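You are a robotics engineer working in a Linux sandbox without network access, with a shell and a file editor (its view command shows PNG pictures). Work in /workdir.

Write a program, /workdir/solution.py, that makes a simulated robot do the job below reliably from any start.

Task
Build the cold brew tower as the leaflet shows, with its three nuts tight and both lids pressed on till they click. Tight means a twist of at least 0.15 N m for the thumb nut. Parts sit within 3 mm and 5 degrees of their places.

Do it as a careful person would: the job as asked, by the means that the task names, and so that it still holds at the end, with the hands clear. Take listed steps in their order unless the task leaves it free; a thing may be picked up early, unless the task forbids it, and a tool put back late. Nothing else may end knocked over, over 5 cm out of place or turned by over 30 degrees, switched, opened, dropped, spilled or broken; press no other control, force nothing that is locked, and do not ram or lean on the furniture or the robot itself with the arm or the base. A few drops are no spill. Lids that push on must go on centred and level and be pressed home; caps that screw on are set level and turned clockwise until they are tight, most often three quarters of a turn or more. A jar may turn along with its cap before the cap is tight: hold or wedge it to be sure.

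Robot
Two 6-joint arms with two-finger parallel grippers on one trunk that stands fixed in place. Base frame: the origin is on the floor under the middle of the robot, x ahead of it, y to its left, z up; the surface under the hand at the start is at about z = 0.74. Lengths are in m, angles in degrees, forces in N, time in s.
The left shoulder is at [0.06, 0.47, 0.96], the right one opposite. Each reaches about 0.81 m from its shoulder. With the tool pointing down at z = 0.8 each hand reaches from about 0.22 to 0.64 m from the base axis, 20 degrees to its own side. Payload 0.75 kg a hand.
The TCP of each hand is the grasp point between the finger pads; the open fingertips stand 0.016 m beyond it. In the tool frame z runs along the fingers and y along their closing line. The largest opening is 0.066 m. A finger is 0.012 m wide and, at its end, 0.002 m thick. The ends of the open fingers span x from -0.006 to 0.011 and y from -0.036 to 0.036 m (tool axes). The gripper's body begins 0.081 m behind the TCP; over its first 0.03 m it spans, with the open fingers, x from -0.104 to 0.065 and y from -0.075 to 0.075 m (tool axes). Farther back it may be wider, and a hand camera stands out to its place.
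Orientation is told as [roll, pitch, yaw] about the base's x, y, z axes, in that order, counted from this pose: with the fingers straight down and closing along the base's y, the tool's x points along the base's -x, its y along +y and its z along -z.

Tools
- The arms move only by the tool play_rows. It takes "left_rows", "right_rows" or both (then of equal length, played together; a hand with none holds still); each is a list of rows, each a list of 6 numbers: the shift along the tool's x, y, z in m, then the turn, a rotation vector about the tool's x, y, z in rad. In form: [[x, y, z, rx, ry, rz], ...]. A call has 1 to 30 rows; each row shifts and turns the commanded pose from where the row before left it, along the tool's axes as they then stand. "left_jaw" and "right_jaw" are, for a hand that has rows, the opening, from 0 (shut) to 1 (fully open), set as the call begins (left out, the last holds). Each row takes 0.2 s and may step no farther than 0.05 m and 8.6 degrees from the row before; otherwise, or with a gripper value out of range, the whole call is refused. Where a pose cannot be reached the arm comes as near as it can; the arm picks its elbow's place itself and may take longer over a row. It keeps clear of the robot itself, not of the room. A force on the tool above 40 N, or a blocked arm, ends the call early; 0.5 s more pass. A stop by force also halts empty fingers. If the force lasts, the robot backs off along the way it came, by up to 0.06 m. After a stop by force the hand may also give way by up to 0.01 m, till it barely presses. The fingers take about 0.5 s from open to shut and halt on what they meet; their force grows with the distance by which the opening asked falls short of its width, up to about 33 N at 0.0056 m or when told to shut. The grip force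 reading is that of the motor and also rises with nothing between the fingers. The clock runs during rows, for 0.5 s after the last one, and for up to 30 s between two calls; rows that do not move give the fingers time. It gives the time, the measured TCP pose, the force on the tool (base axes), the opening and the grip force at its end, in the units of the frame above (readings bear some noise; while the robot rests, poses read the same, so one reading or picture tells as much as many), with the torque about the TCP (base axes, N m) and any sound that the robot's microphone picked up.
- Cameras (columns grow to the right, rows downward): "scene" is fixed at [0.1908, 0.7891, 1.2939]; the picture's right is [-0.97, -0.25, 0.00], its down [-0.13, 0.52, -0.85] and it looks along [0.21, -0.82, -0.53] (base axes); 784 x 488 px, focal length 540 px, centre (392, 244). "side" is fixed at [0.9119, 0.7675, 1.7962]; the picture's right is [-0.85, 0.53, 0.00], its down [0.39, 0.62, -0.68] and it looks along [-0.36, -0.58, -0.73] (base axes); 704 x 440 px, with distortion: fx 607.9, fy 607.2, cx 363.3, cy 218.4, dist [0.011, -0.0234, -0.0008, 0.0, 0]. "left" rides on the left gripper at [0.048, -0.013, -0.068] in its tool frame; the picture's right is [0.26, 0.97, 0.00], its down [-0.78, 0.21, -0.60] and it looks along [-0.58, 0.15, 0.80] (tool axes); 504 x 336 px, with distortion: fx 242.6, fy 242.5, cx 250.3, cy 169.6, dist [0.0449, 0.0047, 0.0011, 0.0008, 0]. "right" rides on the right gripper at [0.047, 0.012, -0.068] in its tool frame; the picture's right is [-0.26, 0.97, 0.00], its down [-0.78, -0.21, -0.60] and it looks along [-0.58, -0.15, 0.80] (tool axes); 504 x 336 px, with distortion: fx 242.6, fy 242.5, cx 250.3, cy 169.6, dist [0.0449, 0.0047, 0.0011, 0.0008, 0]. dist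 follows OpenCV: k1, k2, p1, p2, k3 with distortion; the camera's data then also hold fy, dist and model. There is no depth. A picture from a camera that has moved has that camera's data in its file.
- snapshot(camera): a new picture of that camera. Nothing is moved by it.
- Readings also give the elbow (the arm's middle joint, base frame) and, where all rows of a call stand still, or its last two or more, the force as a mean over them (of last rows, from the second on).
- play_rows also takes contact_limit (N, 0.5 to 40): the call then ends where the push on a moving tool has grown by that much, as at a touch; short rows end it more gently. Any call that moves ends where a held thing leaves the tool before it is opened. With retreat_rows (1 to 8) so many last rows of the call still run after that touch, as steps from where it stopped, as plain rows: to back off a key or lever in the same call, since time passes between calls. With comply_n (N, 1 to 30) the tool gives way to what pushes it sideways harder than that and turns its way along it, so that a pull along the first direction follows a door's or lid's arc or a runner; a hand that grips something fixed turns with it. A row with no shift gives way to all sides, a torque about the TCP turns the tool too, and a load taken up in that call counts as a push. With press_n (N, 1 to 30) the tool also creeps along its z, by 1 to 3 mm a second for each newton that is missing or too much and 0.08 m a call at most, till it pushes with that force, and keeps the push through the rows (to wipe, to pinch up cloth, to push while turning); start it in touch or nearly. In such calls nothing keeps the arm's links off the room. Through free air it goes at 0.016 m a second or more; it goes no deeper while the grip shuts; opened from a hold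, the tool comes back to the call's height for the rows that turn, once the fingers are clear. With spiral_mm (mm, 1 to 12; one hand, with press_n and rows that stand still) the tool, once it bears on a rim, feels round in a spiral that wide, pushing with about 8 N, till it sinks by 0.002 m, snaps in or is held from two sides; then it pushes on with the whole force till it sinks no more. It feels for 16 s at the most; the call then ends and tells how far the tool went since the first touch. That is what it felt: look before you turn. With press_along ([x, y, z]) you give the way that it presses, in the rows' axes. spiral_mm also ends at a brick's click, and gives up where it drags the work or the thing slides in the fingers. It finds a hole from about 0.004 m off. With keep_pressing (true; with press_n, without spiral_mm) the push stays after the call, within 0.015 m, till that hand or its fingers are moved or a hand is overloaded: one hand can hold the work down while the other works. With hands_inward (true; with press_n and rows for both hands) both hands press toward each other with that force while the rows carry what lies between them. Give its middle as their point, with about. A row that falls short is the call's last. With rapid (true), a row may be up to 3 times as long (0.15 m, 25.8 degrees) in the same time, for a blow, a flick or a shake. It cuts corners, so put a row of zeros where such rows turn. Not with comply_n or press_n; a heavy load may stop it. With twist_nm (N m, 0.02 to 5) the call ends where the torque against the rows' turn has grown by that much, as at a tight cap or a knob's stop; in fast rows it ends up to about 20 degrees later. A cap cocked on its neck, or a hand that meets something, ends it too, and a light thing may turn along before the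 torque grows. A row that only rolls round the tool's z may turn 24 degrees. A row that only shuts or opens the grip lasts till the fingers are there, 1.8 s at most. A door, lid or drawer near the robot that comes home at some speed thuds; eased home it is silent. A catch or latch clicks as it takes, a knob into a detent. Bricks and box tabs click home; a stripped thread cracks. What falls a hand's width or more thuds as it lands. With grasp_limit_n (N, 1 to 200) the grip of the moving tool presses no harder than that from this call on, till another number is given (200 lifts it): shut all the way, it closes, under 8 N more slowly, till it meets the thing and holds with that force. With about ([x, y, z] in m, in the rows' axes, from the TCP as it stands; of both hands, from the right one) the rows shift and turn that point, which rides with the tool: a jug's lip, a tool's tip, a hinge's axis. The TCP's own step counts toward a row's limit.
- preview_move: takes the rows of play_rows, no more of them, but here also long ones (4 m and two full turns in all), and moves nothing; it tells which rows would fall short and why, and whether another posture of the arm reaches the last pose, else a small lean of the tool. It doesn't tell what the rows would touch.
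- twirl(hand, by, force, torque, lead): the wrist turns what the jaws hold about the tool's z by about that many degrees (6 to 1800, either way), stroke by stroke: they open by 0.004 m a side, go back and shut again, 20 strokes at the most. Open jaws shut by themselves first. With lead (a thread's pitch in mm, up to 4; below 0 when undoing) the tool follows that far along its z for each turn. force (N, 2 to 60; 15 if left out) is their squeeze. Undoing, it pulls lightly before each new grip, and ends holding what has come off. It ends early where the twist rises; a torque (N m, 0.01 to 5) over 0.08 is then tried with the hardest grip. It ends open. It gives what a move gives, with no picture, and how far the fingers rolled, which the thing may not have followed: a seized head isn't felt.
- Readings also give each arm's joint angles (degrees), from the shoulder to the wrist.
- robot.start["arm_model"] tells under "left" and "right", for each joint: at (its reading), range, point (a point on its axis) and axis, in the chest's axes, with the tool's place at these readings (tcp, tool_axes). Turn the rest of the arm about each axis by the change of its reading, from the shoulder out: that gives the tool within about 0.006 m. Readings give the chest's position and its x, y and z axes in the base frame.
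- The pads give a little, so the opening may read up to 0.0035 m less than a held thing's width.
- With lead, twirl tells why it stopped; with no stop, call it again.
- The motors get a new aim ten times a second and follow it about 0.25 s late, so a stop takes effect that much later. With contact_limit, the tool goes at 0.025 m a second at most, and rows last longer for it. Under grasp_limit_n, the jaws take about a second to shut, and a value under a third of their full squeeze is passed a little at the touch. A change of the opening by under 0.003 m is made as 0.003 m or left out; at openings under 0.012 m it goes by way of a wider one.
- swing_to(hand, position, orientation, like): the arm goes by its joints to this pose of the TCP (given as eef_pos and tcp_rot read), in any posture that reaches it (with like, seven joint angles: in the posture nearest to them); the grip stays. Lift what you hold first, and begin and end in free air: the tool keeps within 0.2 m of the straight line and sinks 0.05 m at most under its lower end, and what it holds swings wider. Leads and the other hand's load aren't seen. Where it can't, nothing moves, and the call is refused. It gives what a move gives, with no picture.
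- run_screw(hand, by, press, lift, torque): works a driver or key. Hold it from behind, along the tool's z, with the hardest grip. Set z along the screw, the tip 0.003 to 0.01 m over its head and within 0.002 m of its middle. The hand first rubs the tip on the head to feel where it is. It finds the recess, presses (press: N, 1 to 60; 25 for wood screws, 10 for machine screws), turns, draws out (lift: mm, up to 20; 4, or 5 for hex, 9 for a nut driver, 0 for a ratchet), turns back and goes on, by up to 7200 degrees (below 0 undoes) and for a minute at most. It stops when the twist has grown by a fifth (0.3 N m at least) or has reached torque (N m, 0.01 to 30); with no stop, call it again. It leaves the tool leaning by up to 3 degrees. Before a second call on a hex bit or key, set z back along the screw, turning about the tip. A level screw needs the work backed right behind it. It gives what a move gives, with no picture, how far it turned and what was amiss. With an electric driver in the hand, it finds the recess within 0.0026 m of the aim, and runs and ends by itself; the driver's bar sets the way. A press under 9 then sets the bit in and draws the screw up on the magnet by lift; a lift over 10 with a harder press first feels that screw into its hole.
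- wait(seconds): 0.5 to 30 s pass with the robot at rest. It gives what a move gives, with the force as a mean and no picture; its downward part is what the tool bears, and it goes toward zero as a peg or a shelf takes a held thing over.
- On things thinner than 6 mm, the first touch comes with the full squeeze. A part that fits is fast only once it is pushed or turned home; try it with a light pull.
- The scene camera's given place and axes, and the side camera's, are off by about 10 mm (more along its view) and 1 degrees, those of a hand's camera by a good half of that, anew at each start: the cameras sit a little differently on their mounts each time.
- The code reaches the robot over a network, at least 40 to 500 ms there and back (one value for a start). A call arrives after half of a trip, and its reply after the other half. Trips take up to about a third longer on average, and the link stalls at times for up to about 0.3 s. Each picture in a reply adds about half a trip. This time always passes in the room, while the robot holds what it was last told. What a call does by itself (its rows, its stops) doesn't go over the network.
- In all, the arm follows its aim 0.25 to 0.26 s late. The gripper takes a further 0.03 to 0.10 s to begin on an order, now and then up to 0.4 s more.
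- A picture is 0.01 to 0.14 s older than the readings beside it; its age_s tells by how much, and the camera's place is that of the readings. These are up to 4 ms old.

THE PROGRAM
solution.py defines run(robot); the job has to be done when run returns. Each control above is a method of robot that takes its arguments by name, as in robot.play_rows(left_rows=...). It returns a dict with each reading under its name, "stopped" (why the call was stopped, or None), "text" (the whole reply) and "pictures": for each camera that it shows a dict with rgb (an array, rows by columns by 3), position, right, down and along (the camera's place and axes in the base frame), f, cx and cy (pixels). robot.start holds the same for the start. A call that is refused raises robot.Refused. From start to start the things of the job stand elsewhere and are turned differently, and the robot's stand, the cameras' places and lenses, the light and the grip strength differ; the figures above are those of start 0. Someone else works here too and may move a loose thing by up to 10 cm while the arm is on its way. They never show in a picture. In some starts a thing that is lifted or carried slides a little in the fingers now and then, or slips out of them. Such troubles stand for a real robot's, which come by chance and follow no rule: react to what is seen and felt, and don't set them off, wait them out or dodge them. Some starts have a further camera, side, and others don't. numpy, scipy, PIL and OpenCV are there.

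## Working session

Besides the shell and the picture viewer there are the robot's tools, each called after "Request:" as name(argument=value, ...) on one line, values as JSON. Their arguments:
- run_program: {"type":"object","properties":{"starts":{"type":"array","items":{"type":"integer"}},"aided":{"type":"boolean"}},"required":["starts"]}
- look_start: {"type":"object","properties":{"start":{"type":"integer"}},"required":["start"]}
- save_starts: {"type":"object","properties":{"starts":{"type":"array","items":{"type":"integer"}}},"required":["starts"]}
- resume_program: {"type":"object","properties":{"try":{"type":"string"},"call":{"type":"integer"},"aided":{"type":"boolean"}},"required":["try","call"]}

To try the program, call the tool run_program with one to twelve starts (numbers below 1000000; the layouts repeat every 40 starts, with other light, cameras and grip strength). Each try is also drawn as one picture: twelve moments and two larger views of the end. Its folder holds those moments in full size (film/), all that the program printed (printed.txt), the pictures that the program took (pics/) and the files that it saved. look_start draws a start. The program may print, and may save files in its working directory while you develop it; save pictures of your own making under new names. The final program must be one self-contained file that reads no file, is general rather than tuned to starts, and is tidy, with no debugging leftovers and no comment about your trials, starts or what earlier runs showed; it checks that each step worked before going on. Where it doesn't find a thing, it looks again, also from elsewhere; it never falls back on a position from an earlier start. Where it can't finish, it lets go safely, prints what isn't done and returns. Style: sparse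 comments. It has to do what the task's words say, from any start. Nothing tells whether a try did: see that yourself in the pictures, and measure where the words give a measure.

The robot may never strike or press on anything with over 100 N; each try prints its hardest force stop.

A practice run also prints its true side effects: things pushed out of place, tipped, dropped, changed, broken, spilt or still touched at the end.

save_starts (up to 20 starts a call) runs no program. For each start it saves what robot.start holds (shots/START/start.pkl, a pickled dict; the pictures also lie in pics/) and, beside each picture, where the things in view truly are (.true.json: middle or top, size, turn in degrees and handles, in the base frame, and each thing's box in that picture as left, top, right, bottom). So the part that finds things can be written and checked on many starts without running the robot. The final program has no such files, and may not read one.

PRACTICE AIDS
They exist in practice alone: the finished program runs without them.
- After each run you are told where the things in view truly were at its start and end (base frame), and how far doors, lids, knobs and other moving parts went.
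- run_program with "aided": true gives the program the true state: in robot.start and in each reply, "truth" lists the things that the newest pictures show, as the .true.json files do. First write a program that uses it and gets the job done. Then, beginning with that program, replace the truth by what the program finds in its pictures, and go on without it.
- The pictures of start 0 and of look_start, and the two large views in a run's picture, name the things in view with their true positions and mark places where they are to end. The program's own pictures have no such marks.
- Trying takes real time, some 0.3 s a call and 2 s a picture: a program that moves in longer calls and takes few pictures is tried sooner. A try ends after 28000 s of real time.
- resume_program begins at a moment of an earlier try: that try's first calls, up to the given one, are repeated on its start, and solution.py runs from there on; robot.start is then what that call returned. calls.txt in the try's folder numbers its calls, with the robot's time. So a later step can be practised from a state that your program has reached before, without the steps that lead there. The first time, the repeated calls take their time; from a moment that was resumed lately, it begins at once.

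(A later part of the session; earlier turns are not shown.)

```bash
cd /workdir; cat src/e_parts.py src/f_fit.py
```

```text
# ---------------------------------------------------------------- parts

class Shape:
    """Upright rings (x, y, inner radius, outer radius, low, high), and the edges by which they are seen.

    rims are circles (x, y, radius, height), walls are cylinders (x, y, radius, low, high) seen by their outline."""

    def __init__(self, rings, rims, walls, opaque):
        self.rings, self.rims = np.reshape(rings, (-1, 6)), np.reshape(rims, (-1, 4))
        self.walls, self.opaque = np.reshape(walls, (-1, 5)), np.reshape(opaque, (-1, 6))
        self.radius, self.height = self.rings[:, 3].max(), self.rings[:, 5].max()
        self.glass = not len(self.opaque)

    def __add__(self, other):
        return Shape(*(np.vstack(pair) for pair in zip(self.lists(), other.lists())))

    def lists(self):
        return self.rings, self.rims, self.walls, self.opaque

    def at(self, place):
        x, y, z = place
        return Shape(*(rows + by for rows, by in zip(self.lists(), (
            [x, y, 0, 0, z, z], [x, y, 0, z], [x, y, 0, z, z], [x, y, 0, 0, z, z]))))

    def skin(self):
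        return np.array([[x, y, z] + r * heading(a) for x, y, _, r, low, high in self.rings if r > 0
                         for z in spaced(low, high, 0.012) for a in spaced(0, 2 * np.pi, min(1.6, 0.011 / r))[1:]])


def turned(rings, rims, glass=False):
    """A round shape, from rings (inner, outer, low, high) and rims (radius, height) in mm."""
    rings, rims = (np.pad(np.array(rows) * MM, ((0, 0), (2, 0))) for rows in (rings, rims))
    walls = rings[rings[:, 5] - rings[:, 4] > 4.5 * MM][:, [0, 1, 3, 4, 5]]
    return Shape(rings, rims, walls, [] if glass else rings)


POSTS = np.array([0.055 * heading(k * 120 * DEG) for k in range(3)])
ROD = turned([(0, 3, 20, 235)], [(2.3, 235)])
PLATE = turned([(0, 75, 4, 16), (30.3, 75, 16, 20)], [(75, 4.3), (75, 20), (30.3, 20), (30.3, 16.5)])
BOARD = turned([(16.7, 68, 0, 8)], [(67.9, 0.2), (67.9, 8), (16.7, 0.3), (16.9, 7.5)])
SHAPES = {
    "base": sum(map(ROD.at, POSTS), PLATE),
    "shelf": sum(map(turned([(0, 0, 0, 0)], [(3.8, 8)]).at, POSTS), BOARD),
    "sleeve": turned([(3.5, 9, 0, 95)], [(8.9, 0.5), (8.8, 95), (4.7, 95)]),
    "nut": turned([(0, 7.8, 0, 4.7), (0, 12.3, 4.7, 13.7), (0, 10.3, 13.7, 17.1)], [(7.8, 0.2), (12.3, 4.8), (12.3, 13.7), (10.3, 17.1)]),
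    "coaster": turned([(0, 29, 0, 9.5), (26, 29, 9.5, 13)], [(28.9, 0.5), (28.9, 13), (26, 13), (25.8, 9.7)]),
    "beaker": turned([(0, 25, 0, 3), (23, 25, 3, 60)], [(24.2, 60), (25.1, 40.5), (25.1, 30.3), (25.1, 20), (23.5, 3.5)], True),
    "brown lid": turned([(7.8, 23.2, 0, 10), (7.8, 25.9, 10, 16)], [(23.2, 2.6), (25.9, 10), (25.8, 16), (7.8, 16)]),
    "cup": turned([(0, 15.4, 0, 21), (21, 23, 21, 64)], [(22.4, 64), (22.9, 56), (22.9, 50.2), (22.5, 21.5), (15, 1)], True),
    "filter": turned([(0, 18.5, 0, 4), (0, 2.1, 4, 50), (0, 6.3, 50, 62)], [(18.5, 4.2), (6.3, 49.8), (6.3, 61.3)]),
    "tank": turned([(0, 15.5, 0, 16), (27, 29.1, 16, 72)], [(28, 72), (29, 58), (29, 54), (29, 50), (29, 46), (28, 16.5)], True),
    "pale lid": turned([(3.2, 27.2, 0, 10), (3.2, 29.9, 10, 16)], [(27.2, 2.6), (29.9, 10), (29.8, 16), (3.2, 16)]),
    "needle": turned([(0, 2.5, 0, 76), (0, 8, 76, 89)], [(8.1, 76), (8, 89)])}
YELLOW = {"shelf": 0.45, "sleeve": 0.34, "nut": 0.7, "coaster": 0.33}


class Thing:
    """A part, or a stand-in that covers some parts; its seat is its pose in the room, or in the tool that holds it."""

    def __init__(self, name, seat, shape=None, covers=()):
        self.name, self.seat, self.shape, self.covers = name, seat, shape or SHAPES[name], set(covers)
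        self.holder, self.astray, self.home = None, False, None

    @property
    def pose(self):
        return self.holder.pose @ self.seat if self.holder else self.seat

    @property
    def place(self):
        return self.pose[:3, 3]

    @property
    def outside(self):
        return carry(self.pose, self.shape.skin)

    @property
    def top(self):
        return self.outside[:, 2].max()

    def seen_in(self, view):
        return view.tools[self.holder.hand] @ self.seat if self.holder else self.seat

    def rings(self):
        """Upright rings that cover it, even where it leans."""
        if self.astray:
            return np.array([[*self.place[:2], 0, 0.1 + self.shape.radius, 0, TRAY + self.shape.height]])
        x, y, inner, outer, low, high = self.shape.rings.T
        ends = [carry(self.pose, np.column_stack([x, y, z])) for z in (low, high)]
        lean = norm(self.pose[:2, 2])
        sway, rise = lean * (high - low) / 2, lean * outer
        return np.column_stack([(ends[0] + ends[1])[:, :2] / 2, np.where(inner > 0, inner - sway, -1), outer + sway,
                                np.minimum(*ends)[:, 2] - rise, np.maximum(*ends)[:, 2] + rise])[outer > 0]


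# ---------------------------------------------------------------- fitting shapes to pictures

def behind_rings(eye, points, rings, slack):
    """Which points the rings, grown by slack, hide from an eye; all in the rings' frame."""
    ray = (points - eye)[:, None]
    start = eye[:2] - rings[:, :2]
    inner, outer, low, high = (rings[:, 2:] + np.array([-1, 1, -1, 1]) * slack).T
    rise = np.where(np.abs(ray[..., 2]) < 1e-9, 1e-9, ray[..., 2])
    first, last = np.clip(np.sort([(low - eye[2]) / rise, (high - eye[2]) / rise], 0), 0, 1)
    flat = ray[..., :2]
    nearest = np.clip(-(flat * start).sum(-1) / ((flat * flat).sum(-1) + 1e-12), first, last)
    at_first, at_last, at_nearest = (norm(start + t[..., None] * flat) for t in (first, last, nearest))
    return ((last > first) & (at_nearest < outer) & ((np.maximum(at_first, at_last) > inner) | (rings[:, 2] == 0))).any(1)


def behind_hands(view, points):
    hidden = np.zeros(len(points), bool)
    for arm in (view.arm, view.arm.partner):
        back = inverse(view.tools[arm.hand] @ frame(None, arm.fingers))
        eye, ends = carry(back, view.eye), carry(back, points)
        for planes in hand_planes(arm.hand, round(view.widths[arm.hand] / MM))[:2 if arm is view.arm else None]:
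            outside = planes[:, :3] @ eye + planes[:, 3] - 0.7 * MM
            closing = (ends - eye) @ planes[:, :3].T
            t = -outside / np.where(np.abs(closing) < 1e-12, 1e-12, closing)
            hidden |= np.where(closing < 0, t, 0).max(1) < np.minimum(np.where(closing >= 0, t, 1).min(1), 1)
    return hidden


def in_sight(view, points, things, own=None):
    pixels = view.project(points)
    seen = ((pixels > 4) & (pixels < np.array(view.rgb.shape[1::-1]) - 5)).all(1) & ~behind_hands(view, points)
    for thing in things:
        if not thing.shape.glass and seen.any():
            back = inverse(thing.seen_in(view))
            seen[seen] = ~behind_rings(carry(back, view.eye), carry(back, points[seen]), thing.shape.opaque,
                                       -0.25 * MM if thing is own else 0.3 * MM)
    return seen


def outline(thing, view, things):
    """Points of a thing's edges that a view shows, and the edges' directions, in the thing's frame."""
    pose, points, along = thing.seen_in(view), [np.zeros((0, 3))], [np.zeros((0, 3))]
    eye = carry(inverse(pose), view.eye)
    for x, y, radius, z in thing.shape.rims:
        step = 4 * norm(eye - [x, y, z]) / view.focal[0]
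        angles = np.linspace(0, 2 * np.pi, int(np.clip(2 * np.pi * radius / step, 12, 120)), endpoint=False)
        out = np.column_stack([np.cos(angles), np.sin(angles), 0 * angles])
        points.append([x, y, z] + radius * out)
        along.append(np.cross(UP, out))
    for x, y, radius, low, high in thing.shape.walls:
        away = eye[:2] - [x, y]
        if norm(away) > 1.2 * radius:
            step = 4 * norm(eye - [x, y, (low + high) / 2]) ** 2 / norm(away) / view.focal[0]
            levels = spaced(low + MM, high - MM, min(step, max((high - low) / 8, MM)))[:, None] * UP
            for side in (-1, 1):
                points.append([x, y, 0] + radius * heading(bearing(away) + side * np.arccos(radius / norm(away))) + levels)
                along.append(0 * levels + UP)
    points, along = np.vstack(points), np.vstack(along)
    seen = in_sight(view, carry(pose, points), {thing, *things} - thing.covers, thing)
    return points[seen], along[seen]


def edge_points(thing, view, things):
    """For each edge point: its pixel, the edge's direction, a step across it, and the steps per twist of the thing."""
    points, along = outline(thing, view, things)
    pose = thing.seen_in(view)
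    nudges = [along] + [0 * points + axis for axis in np.eye(3)]
    pixels = view.project(carry(pose, points))
    tangent, *shifts = (view.project(carry(pose, points + 1e-5 * nudge)) - pixels for nudge in nudges)
    tangent = unit(tangent)
    normal = tangent[:, ::-1] * [1, -1]
    grain = np.maximum(0.14 / norm(carry(pose, points) - view.eye), 1)[:, None]
    slope = np.column_stack([(shift * normal).sum(1) for shift in shifts]) / 1e-5 / grain
    return pixels, tangent, grain * normal, np.hstack([slope, np.cross(points, slope)])


def edge_profiles(thing, view, things, reach):
    """For each edge point: the contrast across the edge, every half step, and the steps per twist of the thing."""
    pixels, tangent, across, slopes = edge_points(thing, view, things)
    if not len(pixels):
        return np.zeros((0, 4 * reach + 1)), slopes
    line = pixels[:, None] + across[:, None] * np.arange(-reach - 6, reach + 6.1, 0.5)[:, None]
    colours = sum(view.sample(view.tones, line + k * tangent[:, None], cv2.INTER_CUBIC) for k in (-1.3, 0, 1.3)) / 3
    change = (ndimage.gaussian_filter1d(colours, 1.1, axis=1, order=1) ** 2).sum(2)
    contrast = 2 * np.sqrt(ndimage.gaussian_filter1d(change, 2.2 if thing.shape.glass else 0.6, axis=1))
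    contrast = contrast / (contrast + 12)
    contrast = contrast - 0.7 * ndimage.gaussian_filter1d(contrast, 7, axis=1)
    if thing.name in YELLOW:
        logs = np.log(np.maximum(colours, 0) + 5) / GAMMA - np.log(view.arm.white)
        yellow = ndimage.maximum_filter1d(ndimage.gaussian_filter1d(logs[..., 1] - logs[..., 2], 1.1, axis=1), 11, axis=1)
        contrast = contrast * np.clip((yellow / YELLOW[thing.name] - 0.35) / 0.3, 0.1, 1)
    return contrast[:, 12:-12], slopes


def read_off(profiles, shifts):
    index = np.clip(np.rint(2 * shifts).astype(int) + profiles.shape[1] // 2, 0, profiles.shape[1] - 1)
    return profiles[np.arange(len(profiles)), index]


def best_step(profiles, slopes, used):
    """Searches steps of about unit size, ever more narrowly, for the one that puts most edges on contrast."""
    rng, size = np.random.default_rng(0), len(used)
    guesses = np.vstack([np.zeros(size), rng.normal(size=(1500, size))])
    stride = np.linalg.cholesky(np.linalg.inv(slopes.T @ slopes / len(slopes) + np.eye(size)))
    for blur in (1.6, 1.0, 0.6, 0.4):
        soft = ndimage.gaussian_filter1d(profiles, 2 * blur, axis=1)
        soft[:, [0, -1]] = soft.mean()
        scores = read_off(soft, guesses @ slopes.T).mean(1) - 0.0015 * norm(guesses + used) ** 2
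        best = guesses[np.argsort(-scores)[:30]]
        guesses = np.vstack([best, (best + rng.normal(size=(25, 30, size)) @ stride.T * blur * 0.6).reshape(-1, size)])
    return best[0]


def nearest_peaks(profiles):
    """Offset in pixels and height of the contrast's peak that best explains each edge point."""
    offsets = (np.arange(profiles.shape[1]) - profiles.shape[1] // 2) / 2
    before, here, after = profiles[:, :-2], profiles[:, 1:-1], profiles[:, 2:]
    heights = np.where((here > before) & (here >= after), np.maximum(here, 0), 0)
    pick = np.arange(len(here)), (heights * np.exp(-0.5 * (offsets[1:-1] / 1.3) ** 2)).argmax(1)
    bend = np.minimum(before[pick] + after[pick] - 2 * here[pick], -1e-6)
    return offsets[1:-1][pick[1]] + np.clip((before[pick] - after[pick]) / (4 * bend), -0.3, 0.3), heights[pick]


def remember(members):
    """A function that brings things and views back to where they are now."""
    states = [(member, dict(vars(member))) for member in members]
    return lambda: [vars(member).update(state) for member, state in states]


class Play:
    """How far things or views may be off together: twists in the axes of an anchor.

    spread holds their standard deviations, or is a matrix whose columns are such twists."""

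    def __init__(self, anchor, spread, members=None):
        self.anchor, self.members = anchor, [anchor] if members is None else members
        self.spread, self.used = np.diag(spread) if np.ndim(spread) == 1 else spread, np.zeros(6)

    def effect(self, part, view):
        """The twist of a part, as a view has it, for each unit of a step."""
        t = inverse(part.seen_in(view)) @ self.anchor.seen_in(view)
        sign = (part in self.members) - (view in self.members and part.holder is not view.arm)
        return sign * np.block([[t[:3, :3], skew(t[:3, 3]) @ t[:3, :3]], [np.zeros((3, 3)), t[:3, :3]]]) @ self.spread

    def move(self, step):
        seat, twist, self.used = self.anchor.seat, self.spread @ step, self.used + step
        for member in self.members:
            if isinstance(member, View):
                member.move(twisted(self.anchor.seen_in(member), twist) @ inverse(self.anchor.seen_in(member)))
            else:
                member.seat = twisted(seat, twist) @ inverse(seat) @ member.seat


def edges(plays, parts, views, things, reach):
    """Profiles of the parts' edge points, their slopes for the plays' steps, and the part and view of each."""
    profiles, slopes, owners = [], [], []
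    for (i, part), (k, view) in itertools.product(enumerate(parts), enumerate(views)):
        profile, slope = edge_profiles(part, view, things, reach)
        profiles.append(profile)
        slopes.append(np.hstack([slope @ play.effect(part, view) for play in plays]))
        owners.append(np.tile([i, k], (len(slope), 1)))
    return np.vstack(profiles), np.vstack(slopes), tuple(np.vstack(owners).T)


def advance(plays, step):
    for play, own in zip(plays, step.reshape(-1, 6)):
        play.move(own)


def seek(plays, parts, views, things, scales=(1.0, 0.35)):
    """Uses the plays to bring the parts' edges roughly onto the pictures' contrasts."""
    for scale in scales if views else ():
        slopes = edges(plays, parts, views, things, 1)[1]
        if len(slopes) >= 10:
            reach = int(np.clip(3 * scale * np.percentile(norm(slopes), 90), 3, 45))
            profiles, slopes, _ = edges(plays, parts, views, things, reach)
            advance(plays, scale * best_step(profiles, scale * slopes, scale * np.concatenate([play.used for play in plays])))


def refine(plays, parts, views, things, worth=1.0):
    """Brings edges onto the contrasts next to them; gives, by part and view, how many were found and how many sought."""
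    found, sought = np.zeros((2, len(parts), len(views)))
    for slack in (0.9, 0.6, 0.5):
        profiles, slopes, owners = edges(plays, parts, views, things, 3) if views else ([], [], [])
        if len(slopes) < 10:
            return found, sought
        offsets, heights = nearest_peaks(profiles)
        trust = np.broadcast_to(worth, len(parts))[owners[0]] * np.minimum(heights / 0.2, 1) ** 2
        used, step = np.concatenate([play.used for play in plays]), np.zeros(6 * len(plays))
        for _ in range(5):
            weights = trust / (1 + ((offsets - slopes @ step) / slack) ** 2) ** 2
            step = np.linalg.solve(slopes.T * weights @ slopes + np.eye(len(step)), slopes.T @ (weights * offsets) - used)
        advance(plays, step)
    np.add.at(found, owners, (heights > 0.09) & (np.abs(offsets - slopes @ step) < 0.9))
    np.add.at(sought, owners, 1)
    return found, sought


def fit(thing, views, things, spread):
    """Moves a thing, about as far as spread allows, onto its edges; gives the share of them found, and how many."""
    plays = [Play(thing, spread)]
    seek(plays, [thing], views, things)
    found, sought = refine(plays, [thing], views, things)
    return found.sum() / max(sought.sum(), 1), found.sum()
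```

```bash
cd /workdir; cat src/g_find.py src/h_bench.py src/i_grips.py
```

```text
# ---------------------------------------------------------------- finding parts

# Rims to look for, as radius and height above the table; a painted circle on the part; and its hue. Lengths in mm.
MARKS = {"base": ([(75, 20)], (42, 20), (0.14, -0.48)),
         "shelf": ([(67.9, 23), (16.9, 23)], (35, 8), (0.14, -0.48)),
         "sleeve": ([(8.8, 100), (4.7, 100)], (7, 95), (0.24, -0.36)),
         "nut": ([(12.3, 17), (10.3, 20)], (7, 17.1), (0.22, -0.82)),
         "coaster": ([(29.2, 17), (26.4, 17)], (15, 10), (0.23, -0.3)),
         "brown lid": ([(25.8, 20), (7.8, 20)], (17, 16), (0.35, -0.4)),
         "pale lid": ([(29.8, 20), (3.2, 20)], (17, 16), (0.07, -0.33)),
         "needle": ([(8, 92), (11, 29)], (4, 89), (0.78, 0)),
         "filter": ([(18.5, 7), (6.3, 63)], (12, 4), (-0.03, 0.05)),
         "beaker": ([(24.2, 63), (25.1, 43), (25.1, 33), (25.1, 23)], (25, 30), (-0.1, -0.04)),
         "cup": ([(22.4, 67), (22.9, 57), (22.5, 23)], (23, 53), (0.13, -0.2)),
         "tank": ([(28, 76), (29, 57), (29, 52), (28, 20)], (29, 56), (-0.22, 0.12))}
ON_TABLE = np.array([3 * MM, 3 * MM, 2.5 * MM, 0, 0, 0])
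CELL = 1.5 * MM


def circle(radius, count):
    return np.array([radius * heading(k * 2 * np.pi / count) for k in range(count)])


def white_of(views):
    pixels = np.vstack([view.rgb[::4, ::4].reshape(-1, 3) for view in views]).astype(float)
    return np.median(pixels[pixels.sum(1) >= np.percentile(pixels.sum(1), 88)], 0)


def colours_at(points, views, things, own=None):
    """Per view and point: brightness and hue (red and blue against green), all as logarithms; nan where hidden."""
    logs = np.array([np.log((view.sample(view.rgb, view.project(points)) + 1.0) / view.arm.white) for view in views])
    logs[~np.array([in_sight(view, points, things, own) for view in views])] = np.nan
    return np.dstack([logs[..., 1], logs[..., ::2] - logs[..., 1:2]])


def unexplained(view, things):
    """The part of a picture that shows neither a hand nor a known thing."""
    pixels = np.dstack(np.meshgrid(*(np.arange(2, size, 4) for size in view.rgb.shape[1::-1])))
    rays = np.pad(view.straightened(pixels), ((0, 0), (0, 1)), constant_values=1)
    mask = np.uint8(~behind_hands(view, carry(view.pose, 0.3 * rays))).reshape(pixels.shape[:2])
    for thing in things:
        for x, y, _, radius, low, high in thing.shape.rings:
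            corners = view.project(carry(thing.seen_in(view), np.vstack([circle(radius, 12) + [x, y, z] for z in (low, high)])))
            if np.ptp(corners, axis=0).max() < 400:
                cv2.fillConvexPoly(mask, cv2.convexHull(np.int32(corners / 4)), 0)
    return cv2.resize(cv2.erode(mask, np.ones((3, 3)), borderValue=0), view.rgb.shape[1::-1]).astype(np.float32)


def level_edges(masks, grid):
    """The edges that the views agree on in a level plane, as complex numbers with twice their direction."""
    total, weights = 0, 3
    for view, mask in masks.items():
        pixels, rays = view.project(grid), view.eye - grid
        weight = view.sample(mask, pixels) * (np.maximum(rays[..., 2], 0) / norm(rays) ** 2) ** 2
        image = view.sample(view.tones, pixels)
        edge = ((cv2.Sobel(image, -1, 1, 0, scale=1 / 8) + 1j * cv2.Sobel(image, -1, 0, 1, scale=1 / 8)) ** 2).sum(2)
        contrast = np.sqrt(np.abs(edge)) + 1e-6
        total, weights = total + weight * edge / (contrast * (contrast + 8)), weights + weight
    return total / weights


def roundness(edges, radius, width):
    steps = np.arange(-int(radius / CELL) - 4, int(radius / CELL) + 5)
    offset = np.add.outer(1j * steps, steps) * CELL
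    weight = np.exp(-0.5 * ((np.abs(offset) - radius) / width) ** 2)
    kernel = weight * np.exp(2j * np.angle(offset)) / weight.sum()
    return cv2.filter2D(edges.real, -1, kernel.real) + cv2.filter2D(edges.imag, -1, kernel.imag)


def nearest_views(thing, views, count=6):
    outside = carry(thing.pose, thing.shape.skin[::3])
    worth = [in_sight(view, outside, []).mean() / norm(view.eye - thing.place) for view in views]
    return [views[i] for i in np.argsort(worth)[::-1][:count] if worth[i] > 0]


def turn_onto_posts(thing, views):
    """Turns the base or a shelf so that its rods or small holes lie where its face is most unlike itself."""
    face = (thing.shape.rings[thing.shape.rings[:, 3] > 0.05, 5].max() + 0.3 * MM) * UP
    colours = colours_at(carry(thing.seat, circle(0.055, 180) + face), views, [])
    unlike = np.minimum(norm(colours - np.nanmedian(colours.reshape(-1, 3), 0)), 0.6).reshape(-1, 60)
    profile = ndimage.gaussian_filter1d(np.nansum(unlike, 0) / (np.isfinite(unlike).sum(0) + 1), 1, mode="wrap")
    thing.seat = thing.seat @ frame(turn(2, 2 * DEG * profile.argmax()))


def likeness(thing, views, things, spread=ON_TABLE):
    """Fits a thing to the views; tells how well its edges and hue agree with them: about 1 if they do."""
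    views = nearest_views(thing, views)
    if not views:
        return 0.0
    share, count = fit(thing, views, things, spread)
    _, (radius, z), hue = MARKS[thing.name]
    colours = colours_at(carry(thing.pose, circle(radius * MM, 16) + z * MM * UP), views, [thing, *things], thing)
    if np.isnan(colours).all() or count < 25:
        return 0.0
    seen = np.nanmedian(colours.reshape(-1, 3), 0)[1:]
    hue = np.multiply(hue, np.clip(seen @ hue / np.dot(hue, hue), 1, 4 if thing.name in ("cup", "tank") else 1))
    off = norm(seen - hue) / (0.15 + 0.2 * norm(hue))
    return share / (0.42 if thing.shape.glass else 0.72) / (1 + off**2 / 2)


def overlap(one, two):
    return norm(one.place[:2] - two.place[:2]) < one.shape.radius + two.shape.radius - 6 * MM


def find(names, views, known, low, high, level=TABLE + 3 * MM):
    """Those of the named parts that the views show between two corners at a level, besides the known ones."""
    grid = np.dstack(np.meshgrid(*(np.arange(a, b, CELL) for a, b in zip(low, high)), [level - 3 * MM]))
    found = []
    for glass in (False, True):
        wanted = [name for name in names if SHAPES[name].glass == glass]
        masks = {view: unexplained(view, known + found) for view in views if wanted}
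        edges_at = functools.cache(lambda z: level_edges(masks, grid + z * MM * UP))
        guesses = []
        for name in dict.fromkeys(wanted):
            score = sum(roundness(edges_at(z), radius * MM, (1.6 if glass else 1.05) * MM) for radius, z in MARKS[name][0])
            peaks = np.argwhere(score == ndimage.maximum_filter(score, 15))
            for row, column in peaks[np.argsort(-score[tuple(peaks.T)])][:wanted.count(name) + (6 if glass else 4)]:
                thing = Thing(name, frame(None, grid[row, column] + {"base": 0, "shelf": 15}.get(name, 3) * MM * UP))
                if name in ("base", "shelf") and nearest_views(thing, views):
                    turn_onto_posts(thing, nearest_views(thing, views))
                spread = ON_TABLE + [0, 0, 0, 0, 0, 3 * DEG * (name in ("base", "shelf"))]
                guesses.append((likeness(thing, views, known + found, spread), thing))
        for score, thing in sorted(guesses, key=lambda guess: -guess[0]):
            if score > 0.55 and thing.name in wanted and not any(overlap(thing, other) for other in known + found):
                wanted.remove(thing.name)
                found.append(thing)
    return found


# ---------------------------------------------------------------- the bench

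PARKED = {"left": np.radians([12, -22, 105, 0, 85, 0]), "right": np.radians([-12, -22, 105, 0, 85, 0])}
LEAFLET_AHEAD = np.array([0.79, -0.08, 0.87]), unit(np.array([0.87, 0, -0.5]))
KIT = collections.Counter(list(SHAPES) + 5 * ["sleeve"] + ["shelf", "nut", "nut"])
FLOORS = {"base": 0.02, "shelf": 0.008}
UNSEEN = [(0.48, -0.02, 0, 0.27, 0, 0.985), (0.7, 0, 0, 0.75, 0, 0.85)]


class Bench:
    """The arms, what is known of the things before them, and ways of looking."""

    def __init__(self, robot):
        self.arms = self.left, self.right = [Arm(robot, hand) for hand in SHOULDER]
        self.left.partner, self.right.partner = self.right, self.left
        self.leaflet, self.unseen = LEAFLET_AHEAD, UNSEEN
        self.things, self.built = [], []
        self.rng = np.random.default_rng(0)

    def space(self, arm, without=(), **options):
        rings = [ring for thing in self.things if not thing.holder and thing not in without for ring in thing.rings()]
        return Space(arm, self.unseen + rings, self.leaflet, **options)

    def known(self):
        return [thing for thing in self.things if not thing.astray]

    def travel(self, arm, q, speed=0.18):
        if q is None:
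            raise Trouble(f"out of the {arm.hand} arm's reach")
        for corner in self.space(arm).route(arm.q, q)[1:]:
            arm.go(corner, speed)

    def park(self, arm):
        if np.abs(arm.q - PARKED[arm.hand]).max() > 3 * DEG:
            self.travel(arm, PARKED[arm.hand])

    def wake(self):
        for arm in self.arms:
            arm.swing(arm.q - [0, max(0.02, (1.06 - arm.pose[2, 3]) / 0.45), 0, 0, 0, 0])
        for arm in self.arms:
            self.park(arm)

    def calibrate(self):
        views = []
        for attempt in range(3):
            for arm in self.arms:
                for q in telling_poses(arm, self.space(arm), self.leaflet[0], 7 if attempt else 12, self.rng):
                    self.travel(arm, q)
                    views.append(arm.look())
                self.park(arm)
            try:
                self.leaflet = calibrate(self.arms, views, self.leaflet)
                break
            except Trouble:
                if attempt == 2:
                    raise
        for arm in self.arms:
            own = [view for view in views if view.arm is arm]
            arm.white, arm.fingers = white_of(own), finger_offset(own)

    def survey(self, spots, count, earlier=()):
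        """Pictures, from as many sides as may be, of places on the table."""
        known = [thing for thing in self.known() if thing.shape.height > 0.08]

        def gain(view):
            rays = view.eye - spots
            return np.minimum(in_sight(view, spots, known) * np.maximum(rays[:, 2], 0) ** 0.5 / norm(rays) ** 2.5 / 12, 1)

        pool = []
        for arm in self.arms:
            space = self.space(arm, other=False)
            for spot, (swing, slant, distance) in zip(self.rng.choice(spots, 30 * count), self.rng.uniform(
                    [-45, 5, 0.2], [45, 55, 0.45], (30 * count, 3))):
                azimuth = bearing(spot - SHOULDER[arm.hand]) + swing * DEG
                q = joints(arm.hand, sighting(arm, spot, azimuth, slant * DEG, distance, low=5 * DEG))
                if q is not None and leeway(q) > 4 * DEG and q[4] > 12 * DEG and space.clearance(q, False) > 0.03:
                    pool.append((arm, q, gain(arm.glimpse(q))))
        covered, chosen, views = sum(map(gain, earlier), np.zeros(len(spots))), [], list(earlier)
        while pool and len(chosen) < count:
            arm, q, more = pool.pop(int(np.argmin([np.exp(-covered - more).sum() for _, _, more in pool])))
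            covered += more
            chosen.append((arm, q))
            pool = [entry for entry in pool if entry[0] is not arm or np.abs(entry[1] - q).max() > 12 * DEG]
        for arm in self.arms:
            tour = [q for owner, q in chosen if owner is arm]
            if tour:
                self.park(arm.partner)
            while tour:
                self.travel(arm, tour.pop(int(np.argmin([np.abs(q - arm.q).max() for q in tour]))))
                views.append(arm.look())
        return views

    def take_stock(self, centre, reach, count, earlier=()):
        """Looks over the table round a point, for parts that have left their places and for those that are missing."""
        spots = np.array(list(itertools.product(np.arange(0.25, 0.8, 0.04), np.arange(-0.74, 0.66, 0.04), (0.76, 0.82))))
        beside = np.abs(spots[:, 1] - self.leaflet[0][1]) > 0.2
        spots = spots[(((spots - self.leaflet[0]) @ self.leaflet[1] < 0) | beside) & (norm(spots[:, :2] - centre[:2]) < reach)]
        views = self.survey(spots, count, earlier)
        doubtful = [thing for thing in self.things if thing.astray]
        sure = self.known()
        doubtful += [thing for thing in sure if thing not in self.built and norm(thing.place[:2] - centre[:2]) < reach
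                     and likeness(Thing(thing.name, thing.seat), views, set(sure) - {thing}) < 0.5]
        sure = [thing for thing in sure if thing not in doubtful]
        wanted = list((KIT - collections.Counter(thing.name for thing in sure)).elements())
        found = find(wanted, views, sure, spots.min(0)[:2] - 0.04, spots.max(0)[:2] + 0.04)
        for board in self.built:
            lost = list((collections.Counter(wanted) - collections.Counter(thing.name for thing in found)).elements())
            if doubtful and board.name in FLOORS:
                level = board.place[2] + FLOORS[board.name]
                found += find(lost, views, [thing for thing in sure if abs(thing.place[2] - level) < 0.006],
                              board.place[:2] - 0.08, board.place[:2] + 0.08, level)
        say('stock', reach, 'doubt', [t.name for t in doubtful], 'wanted', wanted if sure else '', 'found', [(t.name, (t.place * 1000).round().tolist()) for t in found] if sure else len(found))  #D
        keep('stock', views[len(earlier):], found or self.things[:1], self); dump_stock(self, views, spots)  #D
        for new in found:
            old = min((thing for thing in doubtful if thing.name == new.name),
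                      key=lambda thing: norm(thing.place - new.place), default=None)
            if old:
                doubtful.remove(old)
                old.seat, old.astray = new.seat, False
            else:
                self.things.append(new)
        return views

    def search(self, thing):
        """Finds a part that isn't where it was: first near that place, then all over the table."""
        thing.astray, views = True, []
        for reach, count in ((0.16, 7), (0.25, 8), (2.0, 16)):
            views = self.take_stock(thing.place, reach, count, views)
            if not thing.astray:
                return
        raise Trouble(f"the {thing.name} is nowhere to be seen")

    def missing(self):
        return KIT - collections.Counter(thing.name for thing in self.things)

    def prepare(self):
        """Finds the arms' errors, the parts and the bare mat."""
        views = []
        for count in (18, 10, 10, 10):
            if self.missing():
                views = self.take_stock(self.leaflet[0], 2.0, count, views)
                self.built = [thing for thing in self.things if thing.name == "base"]
                self.unseen = UNSEEN[len(self.built):]
        if not self.built:
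            raise Trouble("the base is nowhere to be seen")
        self.unseen = []
        self.map_mat(views)

    def map_mat(self, views):
        """For points on the table: how far the bare mat reaches round them."""
        base = self.built[0]
        grid = np.dstack(np.meshgrid(np.arange(0.18, 0.7, 0.005), np.arange(-0.4, 0.35, 0.005), [base.place[2]]))
        points = grid.reshape(-1, 3)
        colours = np.ma.median(np.ma.masked_invalid(colours_at(points, views, self.things)), 0)
        distance = norm(points - base.place)
        mat = np.ma.median(colours[(distance > 0.08) & (distance < 0.1)], 0)
        unlike = (norm(np.ma.filled((colours - mat) * [0.25, 1, 1], 0)) > 0.15) & (distance > 0.08)
        unlike = ndimage.binary_opening(unlike.reshape(grid.shape[:2]), np.ones((3, 3)))
        self.mat = points, ndimage.distance_transform_edt(np.pad(~unlike, 1))[1:-1, 1:-1].ravel() * 0.005

    def room_at(self, points, without):
        """How far points on the table are from all that stands about."""
        rings = [ring for thing in self.things if thing not in without and not thing.holder for ring in thing.rings()]
        return gap_to_rings(points, np.array(rings) * [1, 1, 0, 1, 0, 1] - [0, 0, 1, 0, 0, 0])

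    def free_spots(self, radius, without):
        points, bare = self.mat
        points = points[bare > radius]
        return points[self.room_at(points, without) > radius]


# ---------------------------------------------------------------- choosing grips

PAD = np.array([2.5, 0, 10]) * MM
Grip = collections.namedtuple("Grip", "aside height width opening force tilts worth", defaults=[0] * 7)
Way = collections.namedtuple("Way", "mark tool path")


def grips(aside, height, width, opening, force, tilts, worth=1.0):
    """Ways to hold a part: where the pads' middle lies from its axis and above its foot, and the jaws' widths, in mm."""
    return [Grip(side * MM, height * MM, width * MM, opening * MM, force, np.radians(tilts), worth) for side in {aside, -aside}]


GRIPS = {"coaster": grips(0, 12, 58.4, 66, 12, range(30, 56, 5)),
         "beaker": grips(23.5, 56, 3, 16, 15, range(50, 61, 5)) + grips(0, 52, 50, 64, 12, range(70, 81, 5)),
         "brown lid": grips(15.5, 18, 21, 29, 20, range(9, 14)) + grips(0, 15, 51.8, 66, 15, (20, 35, 50)),
         "cup": grips(0, 57, 46, 60, 12, range(60, 81, 5)) + grips(21.5, 60, 3, 16, 15, range(50, 61, 5)),
         "filter": grips(0, 57, 12.6, 30, 15, range(20, 71, 10)),
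         "sleeve": grips(0, 84, 18, 36, 20, range(35, 76, 10)),
         "shelf": (grips(42, 4, 52, 66, 200, (5, 15, 25)) + grips(42, 4, 52, 66, 200, (35, 40), 0.8)
                   + grips(42, 8.5, 52, 66, 200, (10, 25, 40), 0.4)),
         "nut": grips(0, 10.2, 25, 42, 15, range(0, 51, 10)),
         "tank": grips(0, 60, 58, 66, 12, range(20, 66, 10)),
         "pale lid": grips(0, 15, 59.8, 66, 20, range(15, 56, 10)),
         "needle": grips(0, 86, 16, 34, 15, range(20, 71, 10))}


def seat_in(arm, grip, tilt, pad=PAD):
    """The pose in the tool of a part that is held upright."""
    axes = aim(0.0, tilt)
    return inverse(frame(axes, [0, grip.aside, grip.height] - axes @ (pad + arm.fingers)))


def lowest(arm, tool, opening):
    return carry(tool, arm.points(True, opening, False))[:, 2].min()


def comfort(path):
    """About 1 for a path that stays well off the joints' ends, the stretched elbow and the straight wrist."""
    bent = np.abs(path[:, 4]).min() * (np.ptp(np.sign(path[:, 4])) == 0)
    return min(((path - LOWEST) / [10, 10, 18, 10, 10, 10]).min(), ((HIGHEST - path) / [10, 7, 10, 10, 10, 10]).min(),
               (bent - 8 * DEG) / 12) / DEG


def way_down(space, tool, rise):
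    """The tool's way straight down to a pose; its mark is above 0 where it will do and about 1 where it is good."""
    path = trace(space.hand, shifted(tool, spaced(rise, 0, 0.06)[:, None] * UP))
    if path is None or comfort(path) < 0:
        return Way(-9.0, tool, None)
    ease = min(comfort(path), 1.5)
    room = min(space.clearance(q) for q in path[::-1][:3]) / (9 * MM)
    mark = min(ease, room, 1) * (1 + 0.1 * (ease + min(room, 2) - np.abs(path[:, 3]).max() / 2))
    snagged = any(np.less(apart(tool, snag), [0.03, 35 * DEG]).all() for snag in space.snags)
    return Way(mark * (0.6 if snagged else 1), tool, path)


def best_way(space, pose, seat, rise, threefold=False):
    """The best way down to a part that is to sit so in the tool, over the turns that leave the part the same."""
    def best(turns):
        ways = [way_down(space, tool, rise) for tool in pose @ frame(turn(2, np.radians(turns))) @ inverse(seat)]
        return max(zip(ways, turns), key=lambda pair: pair[0].mark)

    way, angle = best(range(0, 360, 120 if threefold else 6))
    return way if threefold or not -0.3 < way.mark < 1 else best(range(angle - 4, angle + 5))[0]


def aligned(tool, load, target):
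    """The pose near the tool's in which it holds its load at the target."""
    spin = bearing((inverse(target) @ tool @ load.seat)[:, 0])
    return target @ frame(turn(2, spin - wrap(spin, 120 * DEG) * (load.name == "shelf"))) @ inverse(load.seat)


def in_hand(thing):
    """The twists by which a held thing may differ from what is known."""
    back = inverse(thing.seat)
    shifts, turns = back[:3, :3] * [1.5 * MM, MM, 1.5 * MM], back[:3, :3] * [1.2 * DEG, 3 * DEG, 1.2 * DEG]
    return np.block([[shifts, np.cross(carry(back, PAD), turns.T).T], [np.zeros((3, 3)), turns]])
```

```bash
cd /workdir; cat src/j_hands.py
```

```text
# ---------------------------------------------------------------- handling parts

STANDING = np.array([2.5 * MM, 2.5 * MM, 1.5 * MM, 0, 0, 3 * DEG])
LEANING = np.array([0, 0, 0, 2 * DEG, 2 * DEG, 0])
BETWEEN_ARMS = np.repeat([2.5 * MM, 0.35 * DEG], 3)
PER_VIEW = np.repeat([1.2 * MM, 0.2 * DEG], 3)
SLIDES = [(0, 1), (0, 2.5), (12 * DEG, 1.5), (-12 * DEG, 1.5), (26 * DEG, 1.5), (-26 * DEG, 1.5), (0, 5)]


def surface(thing):
    return thing.outside[::1 + len(thing.shape.skin) // 30]


def lean(pose):
    return np.arccos(np.clip(pose[2, 2], -1, 1))


def share_of(found, sought):
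    return found.sum() / max(sought.sum(), 1)


def at_rest(thing):
    return STANDING + LEANING * (thing.name == "needle" or lean(thing.pose) > DEG)


class Hands(Bench):
    """Looking closely, taking parts up and setting them down."""

    def viewpoints(self, arm, centre, count, slants, distances, gain, shun=()):
        """One or two postures whose views together leave least doubt; gain gives a view's information matrix."""
        space, pool = self.space(arm), []
        for azimuth, slant, distance in itertools.product(range(0, 360, 15), slants, distances):
            q = joints(arm.hand, sighting(arm, centre, azimuth * DEG, slant * DEG, distance, low=self.rng.uniform(12, 21) * DEG))
            fresh = q is not None and all(np.abs(q - other).max() > 14 * DEG for other in shun)
            if fresh and comfort(q[None]) > 0.3 and space.clearance(q, False) > 0.022:
                pool.append((q, gain(arm.glimpse(q))))
        if not pool:
            return []
        postures, gains = map(np.array, zip(*pool))
        picks = np.array(list(itertools.combinations(range(len(pool)), min(count, len(pool)))))
        doubt = np.trace(np.linalg.inv(gains[picks].sum(1) + np.eye(gains.shape[1])), axis1=1, axis2=2) + 0.03
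        effort = np.abs(postures[picks] - arm.q).max(2).mean(1) + np.ptp(postures[picks], axis=1).max(1)

        @functools.cache
        def reachable(index):
            try:
                return bool(space.route(arm.q, postures[index], 0))
            except Trouble:
                return False

        order = np.argsort(doubt * (1 + 0.1 * effort) * self.rng.uniform(1, 1.1, len(picks)))
        say('viewpoints', len(pool), 'doubt', round(doubt[order[0]], 3), 'best', round(doubt.min(), 3)) if gains.shape[1] > 3 else 0  #D
        return next((list(postures[pick]) for pick in picks[order] if all(map(reachable, pick))), [])

    def views_from(self, arm, postures):
        views = []
        for q in sorted(postures, key=lambda q: np.abs(q - arm.q).max()):
            if np.abs(q - arm.q).max() > 1.5 * DEG:
                self.travel(arm, q)
            else:
                arm.wait(0.8)
            views.append(arm.look())
        return views

    def watch(self, arm, thing, count, slants):
        """Views that tell where a thing is."""
        probes, others = surface(thing), set(self.known()) - {thing}

        def gain(view):
            ray = probes.mean(0) - view.eye
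            return in_sight(view, probes, others).mean() ** 2 * (np.eye(3) - np.outer(unit(ray), unit(ray))) / (ray @ ray)

        arm.open_wide()
        distances = 0.11 + thing.shape.height / 2 + thing.shape.radius + np.array([0.02, 0.06, 0.12, 0.2])
        return self.views_from(arm, self.viewpoints(arm, probes.mean(0), count, slants, distances, gain))

    def nearest_arm(self, place):
        return min(self.arms, key=lambda arm: norm(place - SHOULDER[arm.hand]))

    def in_tower(self, place):
        return norm(place[:2] - self.built[0].place[:2]) < 0.09

    def inspect(self, thing):
        """Close views of a loose part, which is searched for if it has moved."""
        for _ in range(3):
            if thing.astray:
                self.search(thing)
            arm = self.nearest_arm(thing.place)
            self.park(arm.partner)
            steep = not (thing.shape.glass or self.in_tower(thing.place))
            if not self.in_tower(thing.place):
                self.unseen = [(*thing.place[:2], 0, 0.1, 0, thing.top - 0.015)]
            views = self.watch(arm, thing, 2, (25, 40, 55) if steep else (45, 60, 70))
            self.unseen, was = [], thing.seat
            score = likeness(thing, views, self.things, at_rest(thing))
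            say('inspect', thing.name, round(score, 2), (thing.place - was[:3, 3]) * 1000, thing.place * 1000); keep('inspect', views, [thing], self)  #D
            if score > 0.6:
                return views
            thing.seat, thing.astray = was, True
        raise Trouble(f"the {thing.name} can't be made out")

    def rise_over(self, place):
        """How far a part has to be lifted from a place to be clear of what is round it."""
        if not self.in_tower(place):
            return 0.07
        return max(part.top for part in self.built) + 0.014 - place[2]

    def plan(self, arm, thing, target):
        """The grip with which an arm best takes a part and brings it to a target: mark, grip and way down to the part."""
        best, shelf = (0.0, None, None), thing.name == "shelf"
        bottom = thing.outside[:, 2].min()
        floor = bottom - 0.01 * (bottom > self.built[0].place[2] + 0.011)
        for grip in GRIPS[thing.name]:
            here = self.space(arm, [thing], width=self.opening(thing, grip), other=False)
            there = self.space(arm, [thing], width=min(grip.opening, grip.width + 7 * MM), other=False)
            for tilt, spin in itertools.product(grip.tilts, range(0, 120, 5 if shelf else 120)):
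                seat = seat_in(arm, grip, tilt) @ frame(turn(2, spin * DEG))
                put = best_way(there, target, seat, self.rise_over(target[:3, 3]), shelf)
                worth = put.mark * grip.worth
                if worth > best[0]:
                    take = best_way(here, thing.pose, seat, self.rise_over(thing.place), shelf)
                    mark = min(worth, 0.8 * take.mark + 0.2 * worth, 1.25 * take.mark)
                    if mark > best[0] and lowest(arm, take.tool, grip.opening) > floor:
                        best = mark, grip, take
        return best

    def opening(self, thing, grip):
        return min(grip.opening, grip.width + 9 * MM) if self.in_tower(thing.place) else grip.opening

    def reach_for(self, arm, thing, seat, views):
        """Puts the open fingers round a part, after a last look from just above it; tells whether they got down."""
        rise = thing.top - carry(thing.pose @ inverse(seat), PAD)[2] + 0.02
        arm.line(shifted(thing.pose @ inverse(seat), rise * UP))
        view, was = arm.look(), thing.seat
        share, count = fit(thing, [view], self.things, at_rest(thing))
        score = likeness(thing, [view, *views], self.things, 0.5 * at_rest(thing))
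        say('last look', round(share, 2), count, round(score, 2), (thing.place - was[:3, 3]) * 1000); keep('last', [view], [thing], self)  #D
        if share < (0.2 if thing.shape.glass else 0.35) or score < 0.5:
            thing.seat = was
            raise Trouble(f"the {thing.name} has moved")
        goal = thing.pose @ inverse(seat)
        arm.settle(shifted(goal, (rise - 0.009) * UP), 0.7 * MM, 4, PAD)
        arm.line(goal, 0.04)
        for _ in range(3):
            miss = carry(arm.pose, PAD) - carry(goal, PAD)
            say('reach', miss * 1000, arm.force)  #D
            blocked = miss[2] > 1.8 * MM and arm.force[2] > 7
            if blocked or norm(miss * [1, 1, 0.7]) < 1.2 * MM:
                break
            arm.settle(goal, 0.0, 1)
        return not blocked

    def take(self, arm, thing, grip, way, views):
        """Grips a part and lifts it."""
        seat, opening, lift = inverse(way.tool) @ thing.pose, self.opening(thing, grip), self.rise_over(thing.place)
        self.park(arm.partner)
        arm.jaws(opening)
        self.travel(arm, way.path[0])
        caught = self.reach_for(arm, thing, seat, views) or self.reach_for(arm, thing, seat, [])
        if caught:
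            arm.jaws(0, grip.force)
            say('grip', round(arm.width * 1000, 1), (carry(arm.pose, PAD) - carry(thing.pose @ inverse(seat), PAD)) * 1000)  #D
            caught = max(grip.width - 4.5 * MM, 0.7 * MM) < arm.width < grip.width + 3.5 * MM
        if not caught:
            arm.snags.append(arm.pose)
            arm.jaws(opening)
            raise Trouble(f"the {thing.name} wasn't caught")
        if thing.name == "shelf" and not self.in_tower(thing.place):
            thing.home = thing.place
        thing.seat = inverse(arm.pose) @ thing.pose
        thing.seat[1, 3] = (thing.seat[1, 3] + seat[1, 3]) / 2
        thing.holder, arm.load, arm.grip = arm, thing, grip
        arm.line(shifted(arm.pose, lift * UP), 0.06)
        self.regard(arm, arm.look())

    def regard(self, arm, own, others=()):
        """Measures how a part sits in the hand and moves the other arm's views onto it; gives the plays used, if it succeeds."""
        load, views, fits = arm.load, [own, *others], []
        undo, usual = remember([load, *others]), 0.5 if load.shape.glass else 0.85
        was = load.seat  #D
        for pitch, scale in SLIDES:
            load.seat = frame(turn(1, pitch), PAD) @ shifted(load.seat, -PAD)
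            plays = [Play(load, scale * in_hand(load)), Play(load, BETWEEN_ARMS, others)]
            seek(plays[:1], [load], [own], self.things)
            if others:
                seek([Play(load, in_hand(load) * [0, 0, 0, 0.7, 1.6, 0.7]), plays[1]], [load], others, self.things)
                seek(plays[:1], [load], [own], self.things, [0.3 / scale])
            for view in others:
                plays.append(Play(load, PER_VIEW, [view]))
                seek(plays[-1:], [load], [view], self.things, [0.8])
            found, sought = refine(plays, [load], views, self.things)
            marks = (found[0] / usual + 5) / (sought[0] + 5)
            cost = 0.004 * sum(norm(play.used) ** 2 for play in plays) + 0.02 * scale + 0.15 * abs(pitch)
            fits.append((marks.mean() - cost, marks.min(), plays, remember([load, *others])))
            undo()
            if marks.min() > 0.85:
                break
        _, worst, plays, redo = max(fits, key=lambda entry: entry[0])
        if worst > 0.55:
            redo()
        d = inverse(was) @ load.seat; say('in hand', len(fits), np.array([f[0] for f in fits]), round(worst, 2), sought[0], 'pad', (carry(inverse(d), carry(inverse(was), PAD)) - carry(inverse(was), PAD)) * -1000, 'foot', d[:3, 3] * 1000, np.degrees(to_rotvec(load.seat[:3, :3] @ was[:3, :3].T)), round(arm.width * 1000, 1), 'arms', plays[1].used[:3] * 2.5); others or keep('hand', views, [load], self)  #D
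        return plays if worst > 0.55 else []

    def way_in(self, arm, target, tool=None):
        """The way down that brings the load to a target: the best one, or the one near a pose of the tool."""
        load, rise = arm.load, self.rise_over(target[:3, 3])
        space = self.space(arm, width=min(arm.grip.opening, arm.width + 7 * MM), load=False, other=False)
        if tool is None:
            return best_way(space, target, load.seat, rise, load.name == "shelf")
        return way_down(space, aligned(tool, load, target), rise)

    def let_go(self, arm, back=()):
        """Opens the fingers a little and draws them straight up and off the part."""
        load, pose = arm.load, arm.load.pose
        arm.unload(pose)
        arm.jaws(min(arm.grip.opening, arm.width + 9 * MM))
        if len(back):
            arm.follow(back)
        arm.line(shifted(arm.pose, 0.012 * UP), 0.04)
        clear = max(load.top, load.place[2] + self.rise_over(load.place) - 0.014) + 0.028
        arm.line(shifted(arm.pose, max(clear - arm.pose[2, 3], 0.01) * UP))
        arm.ahead = []

    def places_for(self, thing):
        """Free places where a part may be set down, some way apart, the nearest first."""
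        spots, places = self.free_spots(thing.shape.radius + 0.02, [thing]), []
        for spot in spots[np.argsort(norm(spots - thing.place))]:
            if all(norm(spot - place) > 0.03 for place in places):
                places.append(spot)
        return places[:16]

    def set_down(self, arm, places):
        load = arm.load
        turns = range(0, 120, 10 if load.name == "shelf" else 120)
        for least, place in itertools.product((0.6, 0.2), places):
            way = max((self.way_in(arm, frame(turn(2, angle * DEG), place)) for angle in turns), key=lambda way: way.mark)
            if way.mark > least:
                target = way.tool @ load.seat
                self.travel(arm, way.path[0])
                others = self.watch(arm.partner, load, 1, (60, 75))
                self.regard(arm, arm.look(), others)
                arm.line(shifted(aligned(way.tool, load, target), 0.008 * UP))
                arm.line(shifted(aligned(way.tool, load, target), -1.5 * MM * UP), 0.025)
                self.let_go(arm)
                load.seat = frame(target[:3, :3], [*load.place[:2], place[2]])
                say('set down', load.name, load.place * 1000)  #D
                return
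        raise Trouble(f"no place to set the {load.name} down")

    def best_plan(self, thing, target):
        return max(((*self.plan(arm, thing, target), arm) for arm in self.arms), key=lambda plan: plan[0])

    def relay(self, thing, target, views):
        """Moves a part to a place from where it can be brought to its target."""
        was, options = thing.seat, []
        for place in self.places_for(thing):
            thing.seat = frame(turn(2, bearing(was[:, 0])), place)
            onward, middle, thing.seat = self.best_plan(thing, target)[0], thing.seat, was
            if onward > 0.25:
                mark, *plan = self.best_plan(thing, middle)
                options.append((min(mark, onward), place, plan))
                if sum(option[0] > 0.4 for option in options) > 1:
                    break
        mark, place, plan = max(options, key=lambda option: option[0], default=(0, None, None))
        say('relay', thing.name, mark, place)  #D
        if mark < 0.25:
            raise Trouble(f"no grip for the {thing.name}")
        grip, way, arm = plan
        self.take(arm, thing, grip, way, views)
        self.set_down(arm, [place, *self.places_for(thing)])

    def loose(self, name):
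        return [thing for thing in self.things if thing.name == name and thing not in self.built]

    def fetch(self, name, target):
        """Takes a loose part up so that it can be brought to a target; gives the arm that holds it."""
        for thing in self.loose(name):
            if thing.holder:
                return thing.holder
        for _ in range(3):
            if not self.loose(name):
                self.take_stock(target[:3, 3], 2.0, 18)
            loose = self.loose(name)
            for thing in sorted(loose, key=lambda thing: norm(thing.place - target[:3, 3]) - thing.astray):
                views = self.inspect(thing)
                mark, grip, way, arm = self.best_plan(thing, target)
                say('plan', name, arm.hand, round(mark, 2), grip and (round(grip.aside, 4), round(np.degrees(np.arccos(-way.tool[2, 2]))), np.degrees(way.path[-1]).round()))  #D
                if mark > 0.25:
                    self.take(arm, thing, grip, way, views)
                    return arm
            if loose:
                self.relay(thing, target, views)
        raise Trouble(f"no {name} can be had")

    def back_out(self, arm):
        """Leaves a place that was entered from the side."""
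        if arm.way_out is not None:
            arm.line(arm.pose @ frame(None, arm.way_out), 0.05)
            arm.way_out = None

    def get_clear(self, arm):
        """Draws an arm out of a tight place, and up as far as it must or can."""
        arm.ahead, arm.bias = [], np.zeros(6)
        self.back_out(arm)
        pose, path = arm.pose, [arm.q]
        low = arm.load.place if arm.load else pose[:3, 3] - 0.016 * UP
        for height in np.arange(0.005, self.rise_over(low) if self.in_tower(low) else 0.86 - pose[2, 3], 0.005):
            q = joints(arm.hand, shifted(pose, height * UP), path[-1])
            if q is None or leeway(q) < min(leeway(path[0]), 0) - DEG:
                break
            path.append(q)
        if len(path) > 1:
            arm.follow(path[1:], 0.05)
```

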